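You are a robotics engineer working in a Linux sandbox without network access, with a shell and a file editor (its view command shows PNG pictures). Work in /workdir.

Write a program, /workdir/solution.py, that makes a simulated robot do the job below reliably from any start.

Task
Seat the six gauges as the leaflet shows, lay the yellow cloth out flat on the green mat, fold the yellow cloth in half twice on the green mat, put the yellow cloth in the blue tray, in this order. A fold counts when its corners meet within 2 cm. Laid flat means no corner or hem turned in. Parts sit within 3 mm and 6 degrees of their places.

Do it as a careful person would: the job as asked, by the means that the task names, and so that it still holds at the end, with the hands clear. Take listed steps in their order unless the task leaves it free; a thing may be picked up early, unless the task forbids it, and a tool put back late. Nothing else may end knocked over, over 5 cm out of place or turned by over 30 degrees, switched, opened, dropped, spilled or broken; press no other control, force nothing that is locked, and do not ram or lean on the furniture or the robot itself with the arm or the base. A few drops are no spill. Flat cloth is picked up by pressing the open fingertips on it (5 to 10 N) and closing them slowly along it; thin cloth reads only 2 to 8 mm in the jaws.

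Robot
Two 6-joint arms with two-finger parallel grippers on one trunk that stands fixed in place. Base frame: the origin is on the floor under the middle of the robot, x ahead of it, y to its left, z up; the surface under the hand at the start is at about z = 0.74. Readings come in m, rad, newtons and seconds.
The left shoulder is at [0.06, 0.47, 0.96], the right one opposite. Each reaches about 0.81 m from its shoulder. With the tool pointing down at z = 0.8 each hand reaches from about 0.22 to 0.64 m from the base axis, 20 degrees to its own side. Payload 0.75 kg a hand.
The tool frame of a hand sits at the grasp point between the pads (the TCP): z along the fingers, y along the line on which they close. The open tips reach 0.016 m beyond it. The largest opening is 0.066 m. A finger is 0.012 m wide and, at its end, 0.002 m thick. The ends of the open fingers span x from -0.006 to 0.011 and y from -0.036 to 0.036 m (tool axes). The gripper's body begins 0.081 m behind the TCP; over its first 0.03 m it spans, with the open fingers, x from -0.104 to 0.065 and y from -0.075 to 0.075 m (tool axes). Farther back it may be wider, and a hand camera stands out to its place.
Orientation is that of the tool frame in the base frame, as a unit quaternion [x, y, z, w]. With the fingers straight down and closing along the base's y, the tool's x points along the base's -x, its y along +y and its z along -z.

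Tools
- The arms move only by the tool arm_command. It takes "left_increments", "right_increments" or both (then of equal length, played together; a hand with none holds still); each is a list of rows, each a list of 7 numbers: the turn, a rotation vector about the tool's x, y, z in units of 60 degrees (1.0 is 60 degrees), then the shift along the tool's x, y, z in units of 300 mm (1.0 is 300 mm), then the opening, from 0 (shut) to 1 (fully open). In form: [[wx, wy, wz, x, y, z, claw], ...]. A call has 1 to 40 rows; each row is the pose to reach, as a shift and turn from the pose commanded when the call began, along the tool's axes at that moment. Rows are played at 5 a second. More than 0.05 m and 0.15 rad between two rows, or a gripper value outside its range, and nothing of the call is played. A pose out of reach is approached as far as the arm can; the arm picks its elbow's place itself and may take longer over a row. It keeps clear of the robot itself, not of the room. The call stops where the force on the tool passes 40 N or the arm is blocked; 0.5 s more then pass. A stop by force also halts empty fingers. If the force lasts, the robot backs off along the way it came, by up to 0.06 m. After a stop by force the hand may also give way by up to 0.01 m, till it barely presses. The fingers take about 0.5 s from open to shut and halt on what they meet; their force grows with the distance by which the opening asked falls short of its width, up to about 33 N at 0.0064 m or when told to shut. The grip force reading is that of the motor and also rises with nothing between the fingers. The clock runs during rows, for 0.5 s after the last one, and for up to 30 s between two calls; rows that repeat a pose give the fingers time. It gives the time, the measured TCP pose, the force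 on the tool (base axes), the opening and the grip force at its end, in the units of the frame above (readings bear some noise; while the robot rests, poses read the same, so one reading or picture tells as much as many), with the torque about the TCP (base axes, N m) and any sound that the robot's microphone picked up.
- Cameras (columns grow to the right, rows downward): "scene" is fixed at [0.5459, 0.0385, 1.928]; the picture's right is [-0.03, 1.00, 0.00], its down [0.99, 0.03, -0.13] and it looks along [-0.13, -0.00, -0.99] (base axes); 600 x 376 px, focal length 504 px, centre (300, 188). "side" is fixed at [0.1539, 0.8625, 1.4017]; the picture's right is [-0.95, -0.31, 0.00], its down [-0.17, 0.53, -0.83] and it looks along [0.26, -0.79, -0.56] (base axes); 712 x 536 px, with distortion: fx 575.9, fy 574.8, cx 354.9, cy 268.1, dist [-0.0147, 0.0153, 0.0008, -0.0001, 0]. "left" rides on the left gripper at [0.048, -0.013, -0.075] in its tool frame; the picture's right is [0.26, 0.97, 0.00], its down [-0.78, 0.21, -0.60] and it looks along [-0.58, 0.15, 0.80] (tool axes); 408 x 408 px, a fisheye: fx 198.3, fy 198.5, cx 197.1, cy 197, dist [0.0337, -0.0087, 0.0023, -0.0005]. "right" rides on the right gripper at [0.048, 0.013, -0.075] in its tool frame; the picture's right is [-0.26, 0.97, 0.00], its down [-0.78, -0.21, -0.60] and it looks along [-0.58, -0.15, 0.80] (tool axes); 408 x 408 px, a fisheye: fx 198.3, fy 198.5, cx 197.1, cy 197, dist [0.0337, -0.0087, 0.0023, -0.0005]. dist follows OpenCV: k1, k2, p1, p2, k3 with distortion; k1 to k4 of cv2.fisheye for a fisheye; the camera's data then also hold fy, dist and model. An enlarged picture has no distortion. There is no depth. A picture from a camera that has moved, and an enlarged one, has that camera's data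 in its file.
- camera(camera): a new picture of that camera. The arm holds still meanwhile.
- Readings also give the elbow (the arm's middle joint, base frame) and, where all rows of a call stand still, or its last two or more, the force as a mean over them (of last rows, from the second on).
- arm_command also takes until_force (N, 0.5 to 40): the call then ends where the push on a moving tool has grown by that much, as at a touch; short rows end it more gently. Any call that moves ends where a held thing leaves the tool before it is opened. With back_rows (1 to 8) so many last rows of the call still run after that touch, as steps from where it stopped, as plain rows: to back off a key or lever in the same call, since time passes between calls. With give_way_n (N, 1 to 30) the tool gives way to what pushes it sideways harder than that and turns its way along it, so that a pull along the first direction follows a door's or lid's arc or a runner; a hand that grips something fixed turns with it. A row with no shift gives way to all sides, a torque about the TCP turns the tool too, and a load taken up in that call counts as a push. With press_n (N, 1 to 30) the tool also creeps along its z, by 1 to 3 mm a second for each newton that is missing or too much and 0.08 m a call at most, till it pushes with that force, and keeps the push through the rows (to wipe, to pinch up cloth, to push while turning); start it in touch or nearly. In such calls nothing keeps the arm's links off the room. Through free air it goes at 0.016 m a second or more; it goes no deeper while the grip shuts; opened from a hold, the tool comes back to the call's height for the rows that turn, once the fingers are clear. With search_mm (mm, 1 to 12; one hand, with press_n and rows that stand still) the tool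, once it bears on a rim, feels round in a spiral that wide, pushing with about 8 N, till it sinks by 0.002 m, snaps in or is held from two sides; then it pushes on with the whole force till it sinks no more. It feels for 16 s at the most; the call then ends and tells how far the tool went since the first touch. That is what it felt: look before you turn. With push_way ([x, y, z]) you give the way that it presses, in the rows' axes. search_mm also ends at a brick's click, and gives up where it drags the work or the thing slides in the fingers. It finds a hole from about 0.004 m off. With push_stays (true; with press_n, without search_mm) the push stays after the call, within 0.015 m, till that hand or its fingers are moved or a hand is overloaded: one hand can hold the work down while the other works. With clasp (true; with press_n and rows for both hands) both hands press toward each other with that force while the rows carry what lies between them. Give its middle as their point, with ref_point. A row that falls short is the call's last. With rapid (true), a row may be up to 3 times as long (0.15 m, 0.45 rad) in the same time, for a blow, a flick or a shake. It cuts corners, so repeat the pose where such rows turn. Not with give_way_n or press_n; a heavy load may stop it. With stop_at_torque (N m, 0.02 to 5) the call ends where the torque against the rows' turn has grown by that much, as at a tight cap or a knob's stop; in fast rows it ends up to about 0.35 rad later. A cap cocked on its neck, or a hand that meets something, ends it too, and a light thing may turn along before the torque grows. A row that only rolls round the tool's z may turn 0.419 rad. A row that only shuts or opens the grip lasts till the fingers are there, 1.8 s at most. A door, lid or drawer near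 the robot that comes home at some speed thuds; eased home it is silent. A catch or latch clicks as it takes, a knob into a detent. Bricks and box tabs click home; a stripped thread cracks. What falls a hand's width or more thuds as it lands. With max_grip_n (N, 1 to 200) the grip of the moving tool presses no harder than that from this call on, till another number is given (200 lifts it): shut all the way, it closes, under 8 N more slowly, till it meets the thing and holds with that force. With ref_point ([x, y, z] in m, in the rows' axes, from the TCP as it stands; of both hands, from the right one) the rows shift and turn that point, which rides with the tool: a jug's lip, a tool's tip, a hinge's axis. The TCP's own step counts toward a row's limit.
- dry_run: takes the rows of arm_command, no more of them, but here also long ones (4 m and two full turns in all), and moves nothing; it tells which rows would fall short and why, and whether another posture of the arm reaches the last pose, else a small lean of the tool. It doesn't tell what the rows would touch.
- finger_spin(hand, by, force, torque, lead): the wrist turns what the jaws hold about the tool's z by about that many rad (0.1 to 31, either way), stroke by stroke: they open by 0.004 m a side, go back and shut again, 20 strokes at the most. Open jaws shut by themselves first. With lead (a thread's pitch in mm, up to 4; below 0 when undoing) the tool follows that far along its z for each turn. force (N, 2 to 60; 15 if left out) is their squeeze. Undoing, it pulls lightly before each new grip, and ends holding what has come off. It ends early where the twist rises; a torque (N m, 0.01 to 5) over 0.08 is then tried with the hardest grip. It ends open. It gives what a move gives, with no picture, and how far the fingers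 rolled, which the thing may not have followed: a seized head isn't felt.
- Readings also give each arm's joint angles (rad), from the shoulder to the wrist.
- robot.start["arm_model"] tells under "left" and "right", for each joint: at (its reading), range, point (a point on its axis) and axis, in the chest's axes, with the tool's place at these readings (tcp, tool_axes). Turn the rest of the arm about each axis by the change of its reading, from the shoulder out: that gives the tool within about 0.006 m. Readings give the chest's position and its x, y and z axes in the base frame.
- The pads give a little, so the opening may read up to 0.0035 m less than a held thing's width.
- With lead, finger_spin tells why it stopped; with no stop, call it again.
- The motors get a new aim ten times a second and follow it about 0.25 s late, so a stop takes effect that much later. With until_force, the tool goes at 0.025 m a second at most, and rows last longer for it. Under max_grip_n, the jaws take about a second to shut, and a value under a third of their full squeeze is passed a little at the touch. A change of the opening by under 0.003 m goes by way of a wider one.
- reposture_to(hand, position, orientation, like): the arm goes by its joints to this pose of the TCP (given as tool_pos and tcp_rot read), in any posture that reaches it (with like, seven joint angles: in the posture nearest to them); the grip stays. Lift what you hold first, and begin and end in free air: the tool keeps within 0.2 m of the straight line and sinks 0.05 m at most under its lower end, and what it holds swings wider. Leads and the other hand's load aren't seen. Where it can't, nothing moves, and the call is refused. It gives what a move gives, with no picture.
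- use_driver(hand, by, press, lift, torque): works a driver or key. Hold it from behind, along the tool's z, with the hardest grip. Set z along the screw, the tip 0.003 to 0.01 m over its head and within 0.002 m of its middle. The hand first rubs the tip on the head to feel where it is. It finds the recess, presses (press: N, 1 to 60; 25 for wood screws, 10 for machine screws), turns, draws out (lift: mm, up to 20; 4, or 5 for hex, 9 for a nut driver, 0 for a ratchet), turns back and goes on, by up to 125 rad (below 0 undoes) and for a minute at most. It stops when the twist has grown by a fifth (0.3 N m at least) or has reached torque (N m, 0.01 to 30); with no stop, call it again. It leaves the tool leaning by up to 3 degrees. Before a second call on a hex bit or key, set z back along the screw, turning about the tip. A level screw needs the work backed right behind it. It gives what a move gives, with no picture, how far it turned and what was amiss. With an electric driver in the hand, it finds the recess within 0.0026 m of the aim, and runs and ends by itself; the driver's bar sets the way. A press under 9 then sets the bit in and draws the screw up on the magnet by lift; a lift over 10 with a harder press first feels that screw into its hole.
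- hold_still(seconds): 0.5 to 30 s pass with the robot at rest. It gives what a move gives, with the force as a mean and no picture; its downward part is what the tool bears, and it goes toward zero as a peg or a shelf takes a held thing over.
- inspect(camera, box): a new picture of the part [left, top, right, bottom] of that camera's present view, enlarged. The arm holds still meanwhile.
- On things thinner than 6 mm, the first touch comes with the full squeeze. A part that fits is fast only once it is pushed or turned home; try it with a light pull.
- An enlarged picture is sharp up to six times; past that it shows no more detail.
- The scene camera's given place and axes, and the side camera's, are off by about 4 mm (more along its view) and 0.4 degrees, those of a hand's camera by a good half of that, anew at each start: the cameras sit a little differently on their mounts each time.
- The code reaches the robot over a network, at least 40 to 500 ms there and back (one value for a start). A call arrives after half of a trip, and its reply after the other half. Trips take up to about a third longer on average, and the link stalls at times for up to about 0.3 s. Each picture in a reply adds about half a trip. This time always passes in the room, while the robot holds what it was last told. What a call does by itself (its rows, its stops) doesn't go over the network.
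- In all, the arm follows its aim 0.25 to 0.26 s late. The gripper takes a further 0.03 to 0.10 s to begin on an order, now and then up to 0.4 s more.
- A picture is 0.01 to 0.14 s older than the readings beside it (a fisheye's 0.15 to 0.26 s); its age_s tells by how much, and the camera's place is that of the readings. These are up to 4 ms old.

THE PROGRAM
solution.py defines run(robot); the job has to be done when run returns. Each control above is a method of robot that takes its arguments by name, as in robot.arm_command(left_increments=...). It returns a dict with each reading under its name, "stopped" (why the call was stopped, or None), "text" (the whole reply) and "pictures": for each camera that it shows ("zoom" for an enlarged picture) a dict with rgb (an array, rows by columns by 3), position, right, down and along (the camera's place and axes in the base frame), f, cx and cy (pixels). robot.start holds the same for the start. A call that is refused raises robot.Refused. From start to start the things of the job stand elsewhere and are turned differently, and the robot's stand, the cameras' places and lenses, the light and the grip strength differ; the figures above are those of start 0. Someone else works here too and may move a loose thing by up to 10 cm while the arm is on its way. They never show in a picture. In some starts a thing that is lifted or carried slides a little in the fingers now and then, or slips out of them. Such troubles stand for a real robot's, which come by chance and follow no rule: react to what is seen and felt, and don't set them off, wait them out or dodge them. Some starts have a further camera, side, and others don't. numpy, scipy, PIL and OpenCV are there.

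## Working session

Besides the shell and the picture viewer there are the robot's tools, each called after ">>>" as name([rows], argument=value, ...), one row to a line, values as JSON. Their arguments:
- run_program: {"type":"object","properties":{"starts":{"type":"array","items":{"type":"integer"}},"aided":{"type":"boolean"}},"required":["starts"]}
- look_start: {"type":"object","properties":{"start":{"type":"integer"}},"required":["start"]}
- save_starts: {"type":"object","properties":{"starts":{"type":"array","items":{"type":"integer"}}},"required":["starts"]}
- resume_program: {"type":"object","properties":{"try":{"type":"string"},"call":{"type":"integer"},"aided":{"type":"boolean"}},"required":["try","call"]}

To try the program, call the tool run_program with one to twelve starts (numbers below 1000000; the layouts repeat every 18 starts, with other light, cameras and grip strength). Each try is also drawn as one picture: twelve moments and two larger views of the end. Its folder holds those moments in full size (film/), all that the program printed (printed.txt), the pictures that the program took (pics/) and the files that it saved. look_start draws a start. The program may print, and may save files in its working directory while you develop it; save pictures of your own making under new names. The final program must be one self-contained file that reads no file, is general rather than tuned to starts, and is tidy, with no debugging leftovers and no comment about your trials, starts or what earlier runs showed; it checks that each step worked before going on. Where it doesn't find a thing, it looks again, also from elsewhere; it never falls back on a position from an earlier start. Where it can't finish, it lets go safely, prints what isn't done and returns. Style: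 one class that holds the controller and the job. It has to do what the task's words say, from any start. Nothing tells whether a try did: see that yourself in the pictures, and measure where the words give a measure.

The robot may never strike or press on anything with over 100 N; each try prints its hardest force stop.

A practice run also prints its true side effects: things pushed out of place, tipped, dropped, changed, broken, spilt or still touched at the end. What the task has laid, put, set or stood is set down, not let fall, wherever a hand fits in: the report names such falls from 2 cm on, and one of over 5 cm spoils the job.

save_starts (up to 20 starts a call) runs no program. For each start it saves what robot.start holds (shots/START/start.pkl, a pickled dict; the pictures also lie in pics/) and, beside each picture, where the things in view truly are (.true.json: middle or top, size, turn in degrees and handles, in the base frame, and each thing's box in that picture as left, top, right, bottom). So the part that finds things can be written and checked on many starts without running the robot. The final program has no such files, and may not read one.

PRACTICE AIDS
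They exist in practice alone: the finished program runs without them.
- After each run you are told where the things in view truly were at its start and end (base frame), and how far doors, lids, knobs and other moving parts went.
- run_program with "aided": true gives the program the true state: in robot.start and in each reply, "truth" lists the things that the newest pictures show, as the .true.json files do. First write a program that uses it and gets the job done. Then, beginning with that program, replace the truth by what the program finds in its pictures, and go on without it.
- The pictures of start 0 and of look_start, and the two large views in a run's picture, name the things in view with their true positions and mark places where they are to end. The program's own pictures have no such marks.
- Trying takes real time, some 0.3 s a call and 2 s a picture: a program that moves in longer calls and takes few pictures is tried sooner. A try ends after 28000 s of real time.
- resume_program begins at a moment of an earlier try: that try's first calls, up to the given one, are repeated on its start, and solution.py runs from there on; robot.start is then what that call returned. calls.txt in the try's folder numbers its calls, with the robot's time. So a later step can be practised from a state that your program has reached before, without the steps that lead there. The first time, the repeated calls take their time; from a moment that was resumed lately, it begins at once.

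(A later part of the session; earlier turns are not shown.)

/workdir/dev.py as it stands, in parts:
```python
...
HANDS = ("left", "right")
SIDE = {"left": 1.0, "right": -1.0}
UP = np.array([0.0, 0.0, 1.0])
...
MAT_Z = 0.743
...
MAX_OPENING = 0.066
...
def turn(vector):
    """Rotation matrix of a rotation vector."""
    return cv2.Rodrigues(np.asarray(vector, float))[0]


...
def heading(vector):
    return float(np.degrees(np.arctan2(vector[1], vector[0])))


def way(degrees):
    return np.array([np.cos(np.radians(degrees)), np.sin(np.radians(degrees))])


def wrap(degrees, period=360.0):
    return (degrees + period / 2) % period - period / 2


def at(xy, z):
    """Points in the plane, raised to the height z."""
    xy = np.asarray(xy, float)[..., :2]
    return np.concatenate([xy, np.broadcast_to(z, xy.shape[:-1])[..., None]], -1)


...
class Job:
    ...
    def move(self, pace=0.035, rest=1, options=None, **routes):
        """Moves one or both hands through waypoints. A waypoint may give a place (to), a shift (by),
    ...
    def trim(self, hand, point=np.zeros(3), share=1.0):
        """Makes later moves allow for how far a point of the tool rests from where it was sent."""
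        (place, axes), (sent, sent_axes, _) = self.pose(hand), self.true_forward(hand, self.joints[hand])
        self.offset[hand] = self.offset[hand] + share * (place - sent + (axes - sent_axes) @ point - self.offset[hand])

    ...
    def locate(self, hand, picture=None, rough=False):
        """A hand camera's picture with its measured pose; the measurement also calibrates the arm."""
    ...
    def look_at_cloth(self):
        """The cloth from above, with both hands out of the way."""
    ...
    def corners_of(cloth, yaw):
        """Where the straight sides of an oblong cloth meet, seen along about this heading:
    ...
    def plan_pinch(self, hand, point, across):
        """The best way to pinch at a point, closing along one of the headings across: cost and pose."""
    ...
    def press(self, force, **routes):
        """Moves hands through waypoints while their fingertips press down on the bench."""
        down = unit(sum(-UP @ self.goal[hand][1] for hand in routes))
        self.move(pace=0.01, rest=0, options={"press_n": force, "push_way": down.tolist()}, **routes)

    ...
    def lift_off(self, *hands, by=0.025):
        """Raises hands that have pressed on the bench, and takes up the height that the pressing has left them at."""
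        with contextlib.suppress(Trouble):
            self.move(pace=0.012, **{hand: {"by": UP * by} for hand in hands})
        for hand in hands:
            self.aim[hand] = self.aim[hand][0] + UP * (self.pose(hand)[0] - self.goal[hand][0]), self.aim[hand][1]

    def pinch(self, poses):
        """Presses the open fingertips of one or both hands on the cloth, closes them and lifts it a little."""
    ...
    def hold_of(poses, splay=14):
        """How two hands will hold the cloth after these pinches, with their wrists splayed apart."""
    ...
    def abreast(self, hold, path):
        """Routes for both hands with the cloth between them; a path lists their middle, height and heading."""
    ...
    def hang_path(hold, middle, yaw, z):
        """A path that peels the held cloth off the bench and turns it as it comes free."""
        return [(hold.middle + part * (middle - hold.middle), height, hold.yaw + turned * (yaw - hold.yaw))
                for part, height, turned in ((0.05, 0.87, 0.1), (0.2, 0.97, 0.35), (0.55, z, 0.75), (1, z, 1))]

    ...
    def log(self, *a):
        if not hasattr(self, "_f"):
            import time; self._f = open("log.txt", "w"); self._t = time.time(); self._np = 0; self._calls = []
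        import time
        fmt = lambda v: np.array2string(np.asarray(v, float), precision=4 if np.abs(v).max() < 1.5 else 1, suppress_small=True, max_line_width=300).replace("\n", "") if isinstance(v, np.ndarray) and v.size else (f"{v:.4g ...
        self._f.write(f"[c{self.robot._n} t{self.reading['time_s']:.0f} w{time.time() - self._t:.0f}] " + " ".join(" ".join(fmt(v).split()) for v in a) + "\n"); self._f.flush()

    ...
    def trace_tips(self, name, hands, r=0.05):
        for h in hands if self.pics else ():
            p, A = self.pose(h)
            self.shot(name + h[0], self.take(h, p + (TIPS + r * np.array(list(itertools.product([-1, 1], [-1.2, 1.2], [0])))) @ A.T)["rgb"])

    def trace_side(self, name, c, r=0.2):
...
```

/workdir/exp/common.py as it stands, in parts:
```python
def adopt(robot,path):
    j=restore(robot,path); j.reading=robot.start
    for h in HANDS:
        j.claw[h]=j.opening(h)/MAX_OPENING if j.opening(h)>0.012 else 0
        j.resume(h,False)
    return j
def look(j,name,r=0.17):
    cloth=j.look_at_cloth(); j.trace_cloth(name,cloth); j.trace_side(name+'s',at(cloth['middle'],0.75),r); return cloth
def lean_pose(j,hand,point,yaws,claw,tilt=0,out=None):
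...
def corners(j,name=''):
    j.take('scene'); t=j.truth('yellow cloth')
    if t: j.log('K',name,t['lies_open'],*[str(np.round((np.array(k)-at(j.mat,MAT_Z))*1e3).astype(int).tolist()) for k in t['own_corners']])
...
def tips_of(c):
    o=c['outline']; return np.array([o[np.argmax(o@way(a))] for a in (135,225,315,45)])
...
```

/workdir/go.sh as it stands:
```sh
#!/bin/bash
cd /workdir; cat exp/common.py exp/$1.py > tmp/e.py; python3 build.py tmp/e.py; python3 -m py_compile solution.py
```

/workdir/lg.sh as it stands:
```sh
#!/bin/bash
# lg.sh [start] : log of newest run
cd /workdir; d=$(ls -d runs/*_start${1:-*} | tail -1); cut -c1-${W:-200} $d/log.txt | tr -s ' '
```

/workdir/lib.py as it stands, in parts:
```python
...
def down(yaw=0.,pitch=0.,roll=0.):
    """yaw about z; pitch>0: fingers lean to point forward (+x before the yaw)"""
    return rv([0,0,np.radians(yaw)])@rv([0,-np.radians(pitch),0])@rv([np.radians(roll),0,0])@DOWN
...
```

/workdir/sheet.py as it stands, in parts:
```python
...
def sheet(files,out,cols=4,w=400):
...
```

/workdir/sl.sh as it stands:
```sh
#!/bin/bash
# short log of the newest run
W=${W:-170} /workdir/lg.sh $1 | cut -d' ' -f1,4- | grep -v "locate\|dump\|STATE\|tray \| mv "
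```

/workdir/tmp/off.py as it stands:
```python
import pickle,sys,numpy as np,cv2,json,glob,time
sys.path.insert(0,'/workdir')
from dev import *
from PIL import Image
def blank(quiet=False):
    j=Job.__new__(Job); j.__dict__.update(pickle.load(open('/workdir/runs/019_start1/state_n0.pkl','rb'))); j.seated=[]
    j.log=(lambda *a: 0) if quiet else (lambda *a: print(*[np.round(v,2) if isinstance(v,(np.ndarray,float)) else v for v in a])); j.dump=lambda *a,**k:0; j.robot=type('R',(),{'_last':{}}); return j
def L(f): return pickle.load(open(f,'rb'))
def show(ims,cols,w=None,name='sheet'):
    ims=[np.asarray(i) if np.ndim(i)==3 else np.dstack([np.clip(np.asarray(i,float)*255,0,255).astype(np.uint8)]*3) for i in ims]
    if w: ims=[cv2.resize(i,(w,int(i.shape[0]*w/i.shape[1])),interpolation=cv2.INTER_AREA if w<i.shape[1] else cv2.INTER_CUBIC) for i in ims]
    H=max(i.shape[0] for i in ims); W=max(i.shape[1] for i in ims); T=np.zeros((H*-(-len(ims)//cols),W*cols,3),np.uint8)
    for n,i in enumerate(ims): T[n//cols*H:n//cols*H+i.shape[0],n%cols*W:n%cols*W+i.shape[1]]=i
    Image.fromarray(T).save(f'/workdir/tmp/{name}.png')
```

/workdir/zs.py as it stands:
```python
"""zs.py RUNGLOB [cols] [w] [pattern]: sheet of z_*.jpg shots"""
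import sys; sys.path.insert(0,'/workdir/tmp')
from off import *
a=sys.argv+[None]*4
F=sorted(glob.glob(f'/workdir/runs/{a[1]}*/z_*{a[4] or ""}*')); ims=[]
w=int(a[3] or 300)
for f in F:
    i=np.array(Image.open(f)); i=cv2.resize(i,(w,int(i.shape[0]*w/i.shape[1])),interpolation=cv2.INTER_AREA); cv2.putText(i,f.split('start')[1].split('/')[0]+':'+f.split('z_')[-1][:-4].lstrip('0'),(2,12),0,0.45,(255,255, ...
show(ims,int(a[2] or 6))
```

```bash
cd /workdir && ./sl.sh; python3 zs.py 061 5 300
```

```text
[c4 K 0.96 [-139, 158, 7] [155, 139, 1] [133, -135, 4] [-150, -134, 1]
[c14 PINCH 2.3mm 26.9N 2.3mm 22.7N
[c18 K hang 0.1 [170, 144, 260] [169, 151, 36] [197, -128, 29] [172, -144, 257]
[c20 K low 0.88 [-106, 150, 14] [152, 148, 1] [151, -141, 1] [-102, -148, 13]
[c30 K down 0.86 [-96, 144, 0] [152, 148, 1] [151, -141, 1] [-97, -143, 1]
[c34 K open 0.9 [-143, 138, 0] [146, 147, 1] [142, -145, 1] [-136, -139, 1]
[c39 CLOTH b area 0.8848 rect [286.1 299.9] 0 mid [-0.0067 -0.0044]
[c39 TRUE 0.88 0.772 gaps [284. 400. 276. 290. 400. 281.] z [1. 1. 1. 1.]
[c41 K 0.88 [-154, 137, 1] [130, 143, 1] [127, -147, 1] [-154, -139, 1]
```

View /workdir/tmp/sheet.png

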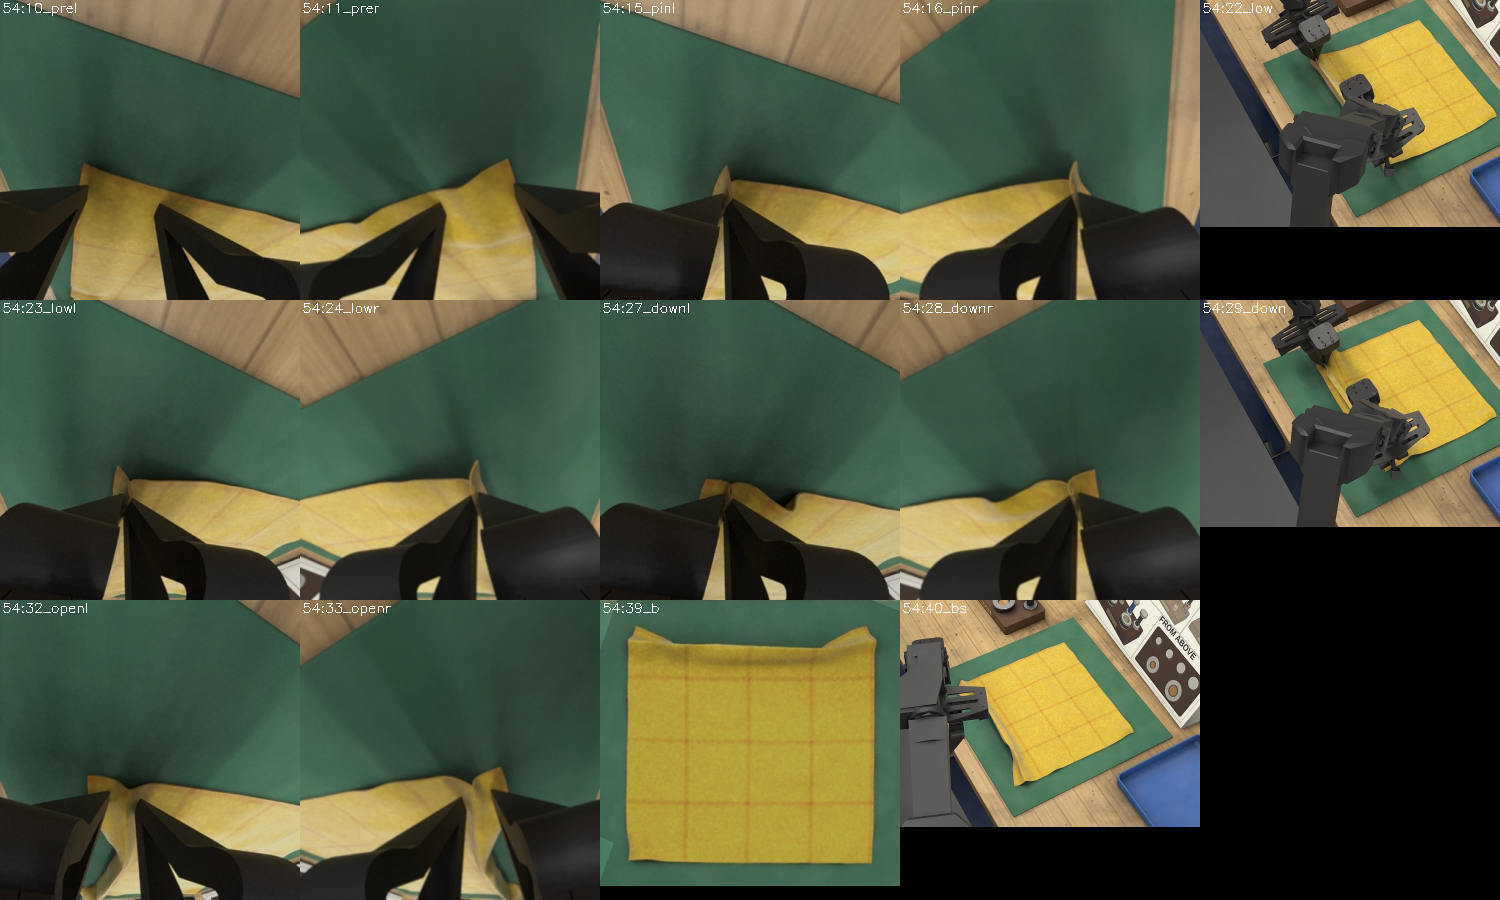

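```bash
cd /workdir && python3 -c "
import cv2,numpy as np,glob
a=[cv2.imread(f) for f in sorted(glob.glob('runs/061_start54/z_*low.jpg')+glob.glob('runs/061_start54/z_*down.jpg'))]
print([i.shape for i in a])
o=[cv2.resize(i[int(.1*i.shape[0]):int(.7*i.shape[0]),int(.2*i.shape[1]):int(.7*i.shape[1])],(600,540),interpolation=cv2.INTER_CUBIC) for i in a]
cv2.imwrite('tmp/sheet.png',np.hstack(o))"
```

```text
[(539, 712, 3), (539, 712, 3)]
```

View /workdir/tmp/sheet.png

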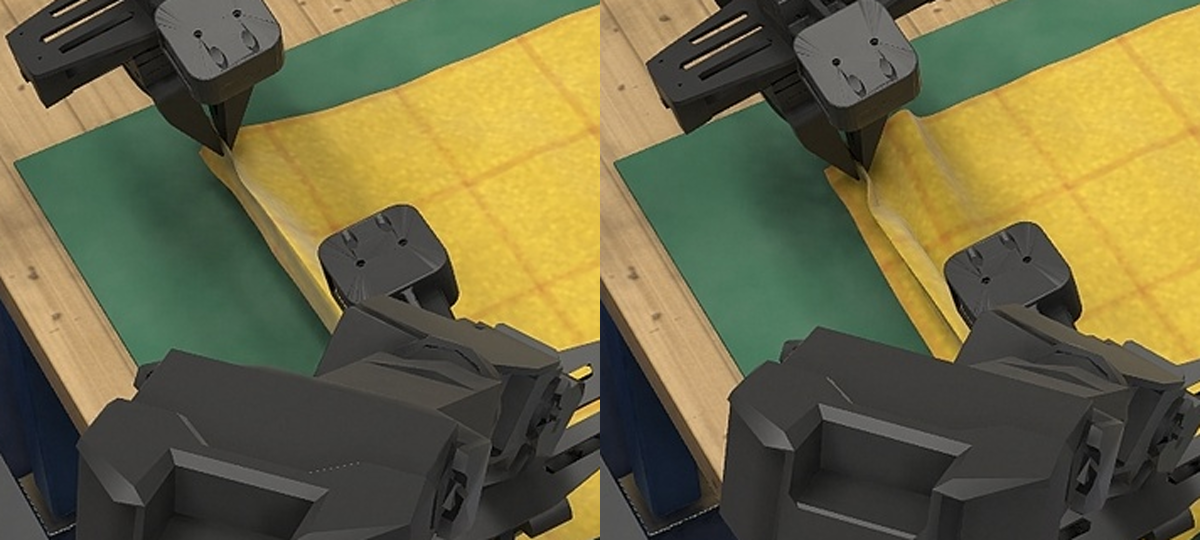

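```bash
cd /workdir && cat >> exp/common.py <<'EOF'
def corner_lay(j,k,depth=(0.035,0.035),op=0.05,side=0.013,tilt=40,taut=0.008,splay=None,end=-0.15):
    poses={}; yaw0=wrap(heading(k[0]-k[1])-90); X=np.array([1.,0])
    for h,c,d in zip(HANDS,k,depth):
        p=c+(d-op/2)*way(yaw0)-SIDE[h]*side*way(yaw0+90)
        poses[h]=dict(j.plan_pinch(h,p,[(yaw0,0)])[1],claw=op/MAX_OPENING)
    hold=j.hold_of(poses)._replace(axes={h:turn([0,-np.radians(tilt),0])@turn(-UP*np.radians(yaw0))@poses[h]['axes'] for h in HANDS})
    hold=hold._replace(span=hold.span+0.002+taut); drop=0.275; j.log('span',hold.span)
    y=j.mat[1]; far=np.array([j.mat[0]+0.17,y]); near=np.array([j.mat[0]+end+0.025,y])
    j.pinch(poses)
    j.move(pace=0.03,rest=4,**j.abreast(hold,j.hang_path(hold,far,0,MAT_Z+drop+0.045))); corners(j,'hang')
    path=[(far+(near-far)*a,MAT_Z+0.012+(drop-0.012)*b,0) for a,b in ((0.04,1),(0.3,0.85),(0.55,0.6),(0.75,0.3),(0.88,0.12),(1,0))]
    j.move(pace=0.02,**j.abreast(hold,path)); corners(j,'low'); j.trace_side('low',at(near,0.77),0.15); j.trace_tips('low',HANDS)
    j.move(rest=2,**{h:{'claw':0.014/MAX_OPENING} for h in HANDS})
    j.move(pace=0.01,**{h:{'by':[-0.025,0,0.01]} for h in HANDS}); j.trace_tips('open',HANDS); corners(j,'open')
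    j.move(**{h:{'by':[0,0,0.07]} for h in HANDS})
EOF
cat > exp/e29.py <<'EOF'
def run(robot):
    j=adopt(robot,'/workdir/runs/048_start54/state_flat.pkl'); j.pics=True
    c=j.look_at_cloth(); k=j.corners_of(c,0); corners(j)
    corner_lay(j,k,(0.035,0.024))
    c=look(j,'b'); corners(j); k=tips_of(c)
    corner_lay(j,k,(0.035,0.024))
    c=look(j,'c'); corners(j)
EOF
./go.sh e29
```

```text
(no output)
```

>>> resume_program(try="048_start54", call=241, aided=true)

```text
start 54: the program crashed; ended at 410 s after 16 calls; force stops 0; side effects: gauge cloth is still touched; picture: runs/062_start54/film.png
truly, at the start (base frame, m): green plug gauge middle [0.396, 0.455, 0.778], turned 117.0 degrees; orange plug gauge middle [0.448, 0.182, 0.778], turned -88.0 degrees; blue plug gauge middle [0.429, 0.287, 0.778], turned 132.0 degrees; black plug gauge middle [0.367, 0.279, 0.778], turned -102.0 degrees; small ring gauge middle [0.382, 0.208, 0.748], turned -111.0 degrees; large ring gauge middle [0.416, 0.368, 0.75], turned -20.0 degrees; yellow cloth middle [0.371, -0.418, 0.763], its own corners [[0.287, -0.414, 0.754], [0.326, -0.486, 0.742], [0.335, -0.471, 0.775], [0.435, -0.321, 0.741]], 20% lying open; green mat top [0.461, -0.03, 0.743], turned 90.0 degrees; cloth tray top [0.586, -0.365, 0.744], turned -90.0 degrees; gauge stand middle [0.536, 0.305, 0.762], turned -90.0 degrees; blue tray middle [0.586, -0.365, 0.755], turned -90.0 degrees; leaflet middle [0.784, -0.017, 0.873], turned -93.0 degrees
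truly, at the end (base frame, m): green plug gauge middle [0.562, 0.38, 0.792], turned 107.0 degrees; orange plug gauge middle [0.563, 0.332, 0.792], turned -66.0 degrees; blue plug gauge middle [0.564, 0.282, 0.792], turned 148.0 degrees; black plug gauge middle [0.565, 0.23, 0.792], turned -34.0 degrees; small ring gauge middle [0.508, 0.351, 0.778], turned -126.0 degrees; large ring gauge middle [0.51, 0.259, 0.78], turned 10.0 degrees; yellow cloth middle [0.443, -0.023, 0.747], its own corners [[0.322, 0.118, 0.772], [0.587, 0.116, 0.744], [0.585, -0.169, 0.744], [0.301, -0.153, 0.753]], 94% lying open; green mat top [0.461, -0.03, 0.743], turned 90.0 degrees; cloth tray top [0.586, -0.365, 0.744], turned -90.0 degrees; gauge stand middle [0.534, 0.304, 0.762], turned -89.0 degrees; blue tray middle [0.586, -0.365, 0.755], turned -90.0 degrees
Traceback (most recent call last):
  File "solution.py", line 1943, in run
    corner_lay(j,k,(0.035,0.024))
    ~~~~~~~~~~^^^^^^^^^^^^^^^^^^^
  File "solution.py", line 1933, in corner_lay
    j.pinch(poses)
    ~~~~~~~^^^^^^^
  File "solution.py", line 1373, in pinch
    self.check_hold(*poses)
    ~~~~~~~~~~~~~~~^^^^^^^^
  File "solution.py", line 1378, in check_hold
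    raise Trouble(f"the {hand} hand does not hold the cloth")
<run_path>.Trouble: the right hand does not hold the cloth
```

```bash
cd /workdir && ./sl.sh; python3 zs.py 062 6 260
```

```text
[c4 K 0.96 [-139, 158, 7] [155, 139, 1] [133, -135, 4] [-150, -134, 1]
[c4 span 0.2685
[c14 PINCH 2.3mm 18.4N 0.0mm 21.2N
```

View /workdir/tmp/sheet.png

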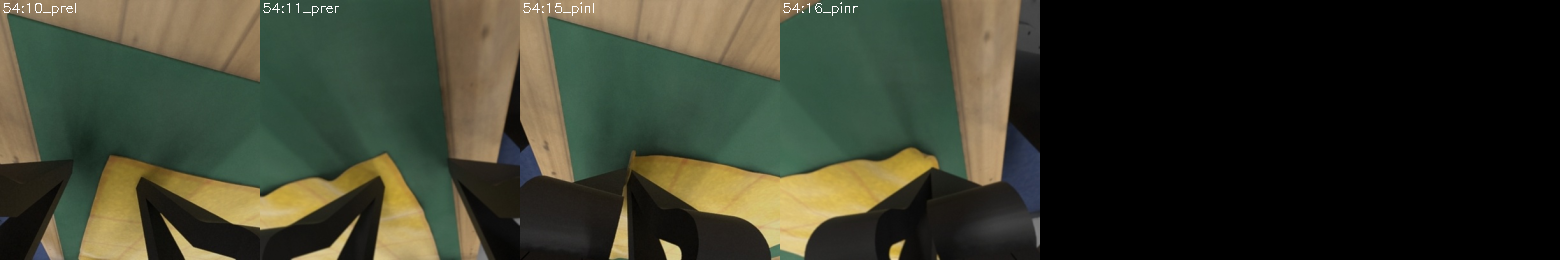

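```bash
cd /workdir && cat > exp/e29.py <<'EOF'
def run(robot):
    j=adopt(robot,'/workdir/runs/048_start54/state_flat.pkl'); j.pics=True
    c=j.look_at_cloth(); k=tips_of(c); corners(j); j.log((k-j.mat)*1e3)
    corner_lay(j,k,(0.035,0.035))
    c=look(j,'b'); corners(j); k=tips_of(c); j.pics=False
    corner_lay(j,k,(0.035,0.035)); j.pics=True
    c=look(j,'c'); corners(j)
EOF
./go.sh e29
```

```text
(no output)
```

>>> resume_program(try="048_start54", call=241, aided=true)

```text
start 54: the program ran to its end; ended at 466 s after 57 calls; force stops 0; side effects: gauge cloth is still touched; picture: runs/063_start54/film.png
truly, at the start (base frame, m): green plug gauge middle [0.396, 0.455, 0.778], turned 117.0 degrees; orange plug gauge middle [0.448, 0.182, 0.778], turned -88.0 degrees; blue plug gauge middle [0.429, 0.287, 0.778], turned 132.0 degrees; black plug gauge middle [0.367, 0.279, 0.778], turned -102.0 degrees; small ring gauge middle [0.382, 0.208, 0.748], turned -111.0 degrees; large ring gauge middle [0.416, 0.368, 0.75], turned -20.0 degrees; yellow cloth middle [0.371, -0.418, 0.763], its own corners [[0.287, -0.414, 0.754], [0.326, -0.486, 0.742], [0.335, -0.471, 0.775], [0.435, -0.321, 0.741]], 20% lying open; green mat top [0.461, -0.03, 0.743], turned 90.0 degrees; cloth tray top [0.586, -0.365, 0.744], turned -90.0 degrees; gauge stand middle [0.536, 0.305, 0.762], turned -90.0 degrees; blue tray middle [0.586, -0.365, 0.755], turned -90.0 degrees; leaflet middle [0.784, -0.017, 0.873], turned -93.0 degrees
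truly, at the end (base frame, m): green plug gauge middle [0.562, 0.38, 0.792], turned 107.0 degrees; orange plug gauge middle [0.563, 0.332, 0.792], turned -66.0 degrees; blue plug gauge middle [0.564, 0.282, 0.792], turned 148.0 degrees; black plug gauge middle [0.565, 0.23, 0.792], turned -34.0 degrees; small ring gauge middle [0.508, 0.351, 0.778], turned -126.0 degrees; large ring gauge middle [0.51, 0.259, 0.78], turned 10.0 degrees; yellow cloth middle [0.197, -0.217, 0.869], its own corners [[0.196, -0.242, 0.788], [0.32, -0.188, 0.744], [0.175, -0.285, 0.805], [0.141, -0.233, 1.05]], 24% lying open; green mat top [0.461, -0.03, 0.743], turned 90.0 degrees; cloth tray top [0.586, -0.365, 0.744], turned -90.0 degrees
```

```bash
cd /workdir && ./sl.sh; python3 zs.py 063 5 300
```

```text
[c4 K 0.96 [-139, 158, 7] [155, 139, 1] [133, -135, 4] [-150, -134, 1]
[c4 [[-144.1 154.9] [-153. -137. ] [ 128.6 -138.6] [ 151.8 136.4]]
[c4 span 0.274
[c14 PINCH 2.3mm 22.5N 2.3mm 23.9N
[c18 K hang 0.11 [170, 151, 313] [177, 152, 54] [189, -129, 45] [172, -148, 312]
[c20 K low 0.94 [-126, 151, 13] [143, 148, 1] [142, -142, 1] [-127, -142, 16]
[c29 K open 0.95 [-141, 151, 2] [143, 148, 1] [142, -142, 1] [-133, -142, 1]
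[c34 CLOTH b area 0.9307 rect [288. 298.9] -1 mid [-0.0002 0.0003]
[c34 TRUE 0.95 0.759 gaps [284. 407. 293. 290. 400. 275.] z [2. 1. 1. 1.]
[c36 K 0.95 [-141, 151, 2] [143, 148, 1] [142, -142, 1] [-133, -142, 1]
[c36 span 0.2768
[c44 PINCH 2.3mm 23.4N 9.9mm 25.9N
[c46 K hang 0.11 [172, 153, 313] [179, 130, 54] [184, -149, 69] [172, -147, 313]
[c48 K low 0.9 [-124, 152, 13] [142, 136, 1] [121, -146, 1] [-124, -144, 11]
[c51 K open 0.93 [-141, 151, 1] [138, 128, 1] [111, -160, 1] [-146, -144, 18]
[c55 CLOTH c area 0.1727 rect [136.1 162.8] -41 mid [-0.2295 -0.1718]
[c55 TRUE 0.24 1.064 gaps [143. 50. 268. 185. 357. 253.] z [ 45. 1. 62. 307.]
[c57 K 0.24 [-262, -209, 45] [-138, -155, 1] [-283, -252, 62] [-317, -200, 307]
```

View /workdir/tmp/sheet.png

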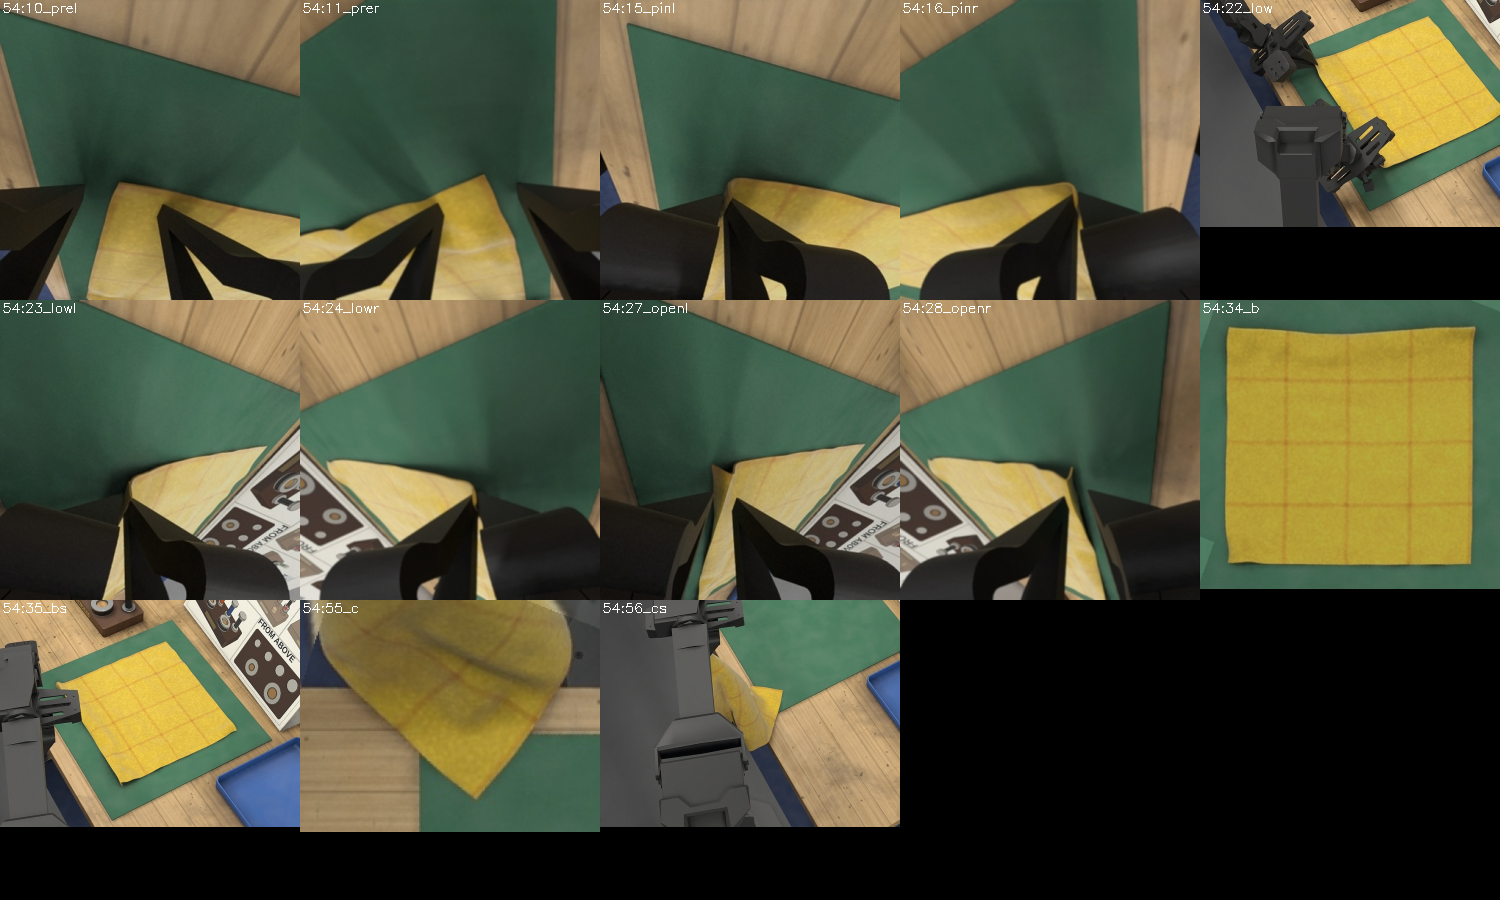

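```bash
cd /workdir && cat >> exp/common.py <<'EOF'
def corner_lay(j,k,depth=(0.035,0.035),op=0.05,side=0.013,tilt=40,taut=0.008,end=-0.15,high=0.03):
    poses={}; yaw0=wrap(heading(k[0]-k[1])-90); X=np.array([1.,0])
    for h,c,d in zip(HANDS,k,depth):
        p=c+(d-op/2)*way(yaw0)-SIDE[h]*side*way(yaw0+90)
        poses[h]=dict(j.plan_pinch(h,p,[(yaw0,0)])[1],claw=op/MAX_OPENING)
    hold=j.hold_of(poses)._replace(axes={h:turn([0,-np.radians(tilt),0])@turn(-UP*np.radians(yaw0))@poses[h]['axes'] for h in HANDS})
    hold=hold._replace(span=hold.span+0.002+taut); drop=0.275; j.log('span',hold.span)
    y=j.mat[1]; far=np.array([j.mat[0]+0.17,y]); near=np.array([j.mat[0]+end+0.025,y])
    pics,j.pics=j.pics,False
    j.pinch(poses); j.pics=pics
    j.move(pace=0.03,rest=4,**j.abreast(hold,j.hang_path(hold,far,0,MAT_Z+drop+0.045))); corners(j,'hang')
    path=[(far+(near-far)*a,MAT_Z+high+(drop-high)*b,0) for a,b in ((0.04,1),(0.3,0.85),(0.55,0.6),(0.75,0.3),(0.9,0.08),(1,0))]
    j.move(pace=0.02,**j.abreast(hold,path)); corners(j,'low'); j.trace_side('low',at(near,0.77),0.15)
    j.move(pace=0.01,**j.abreast(hold,[(near-0.003*X,MAT_Z+0.008,0)]))
    up={h:j.goal[h][1][:,1]*np.sign(j.goal[h][1][2,1]) for h in HANDS}
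    j.move(rest=2,**{h:{'claw':0.03/MAX_OPENING,'by':up[h]*0.014,'rows':3} for h in HANDS})
    j.move(pace=0.01,**{h:[{'by':[-0.012,0,0.012]},{'by':[-0.01,0,0.05]}] for h in HANDS}); corners(j,'open')
def dab(j,k,op=0.025,side=0.009,inset=0.006,roll=0.014,pull=0.016):
    yaw0=wrap(heading(k[0]-k[1])-90); X,Y=way(yaw0),way(yaw0+90); poses={}
    for h,c in zip(HANDS,k):
        poses[h]=lean_pose(j,h,c+inset*X-SIDE[h]*(side+op/2)*Y,[yaw0],op)
    j.move(**{h:[dict(p,to=at(p['to'],0.9)),{'by':UP*(p['to'][2]-0.865)}] for h,p in poses.items()})
    for h in poses: j.locate(h); j.trim(h)
    j.move(pace=0.01,**{h:{'to':p['to']+UP*0.015} for h,p in poses.items()}); j.trace_tips('d0',HANDS)
    j.move(pace=0.005,**{h:{'to':p['to']+at(roll*X,0.002)} for h,p in poses.items()})
    j.press(4,**{h:{'rows':5} for h in HANDS}); j.trace_tips('d1',HANDS)
    j.press(4,**{h:{'by':at(-pull*X+SIDE[h]*Y*0.005,0)} for h in HANDS}); j.trace_tips('d2',HANDS)
    j.lift_off(*HANDS,by=0.06)
EOF
cat > exp/e29.py <<'EOF'
def run(robot):
    j=adopt(robot,'/workdir/runs/048_start54/state_flat.pkl'); j.pics=True
    c=j.look_at_cloth(); k=tips_of(c)
    corner_lay(j,k,(0.035,0.035),taut=-0.004)
    c=look(j,'b'); corners(j); k=tips_of(c)
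    dab(j,k)
    c=look(j,'c'); corners(j)
EOF
./go.sh e29
```

```text
(no output)
```

>>> resume_program(try="048_start54", call=241, aided=true)

```text
start 54: the program ran to its end; ended at 446 s after 47 calls; force stops 0; side effects: none; picture: runs/064_start54/film.png
truly, at the start (base frame, m): green plug gauge middle [0.396, 0.455, 0.778], turned 117.0 degrees; orange plug gauge middle [0.448, 0.182, 0.778], turned -88.0 degrees; blue plug gauge middle [0.429, 0.287, 0.778], turned 132.0 degrees; black plug gauge middle [0.367, 0.279, 0.778], turned -102.0 degrees; small ring gauge middle [0.382, 0.208, 0.748], turned -111.0 degrees; large ring gauge middle [0.416, 0.368, 0.75], turned -20.0 degrees; yellow cloth middle [0.371, -0.418, 0.763], its own corners [[0.287, -0.414, 0.754], [0.326, -0.486, 0.742], [0.335, -0.471, 0.775], [0.435, -0.321, 0.741]], 20% lying open; green mat top [0.461, -0.03, 0.743], turned 90.0 degrees; cloth tray top [0.586, -0.365, 0.744], turned -90.0 degrees; gauge stand middle [0.536, 0.305, 0.762], turned -90.0 degrees; blue tray middle [0.586, -0.365, 0.755], turned -90.0 degrees; leaflet middle [0.784, -0.017, 0.873], turned -93.0 degrees
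truly, at the end (base frame, m): green plug gauge middle [0.562, 0.38, 0.792], turned 107.0 degrees; orange plug gauge middle [0.563, 0.332, 0.792], turned -66.0 degrees; blue plug gauge middle [0.564, 0.282, 0.792], turned 148.0 degrees; black plug gauge middle [0.565, 0.23, 0.792], turned -34.0 degrees; small ring gauge middle [0.508, 0.351, 0.778], turned -126.0 degrees; large ring gauge middle [0.51, 0.259, 0.78], turned 10.0 degrees; yellow cloth middle [0.452, -0.034, 0.744], its own corners [[0.307, 0.111, 0.751], [0.601, 0.111, 0.744], [0.595, -0.18, 0.744], [0.316, -0.162, 0.744]], 99% lying open; green mat top [0.461, -0.03, 0.743], turned 90.0 degrees; cloth tray top [0.586, -0.365, 0.744], turned -90.0 degrees
```

```bash
cd /workdir && ./sl.sh; python3 zs.py 064 6 260
```

```text
[c3 span 0.262
[c11 PINCH 2.3mm 27.5N 2.0mm 27.0N
[c13 K hang 0.14 [173, 146, 313] [190, 147, 54] [200, -136, 50] [174, -145, 310]
[c15 K low 0.94 [-122, 145, 29] [144, 144, 1] [137, -147, 1] [-128, -139, 32]
[c21 K open 0.96 [-141, 149, 3] [143, 144, 1] [137, -147, 1] [-139, -140, 1]
[c25 CLOTH b area 0.9497 rect [295.5 296.4] -1 mid [-0.0055 -0.0017]
[c25 TRUE 0.96 0.76 gaps [284. 406. 289. 291. 400. 276.] z [3. 1. 1. 1.]
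[c27 K 0.96 [-141, 149, 3] [143, 144, 1] [137, -147, 1] [-139, -140, 1]
[c45 CLOTH c area 0.964 rect [296.8 299. ] -1 mid [-0.0076 -0.0025]
[c45 TRUE 0.99 0.755 gaps [294. 409. 273. 291. 395. 280.] z [8. 1. 1. 1.]
[c47 K 0.99 [-151, 144, 8] [143, 144, 1] [137, -147, 1] [-142, -129, 1]
```

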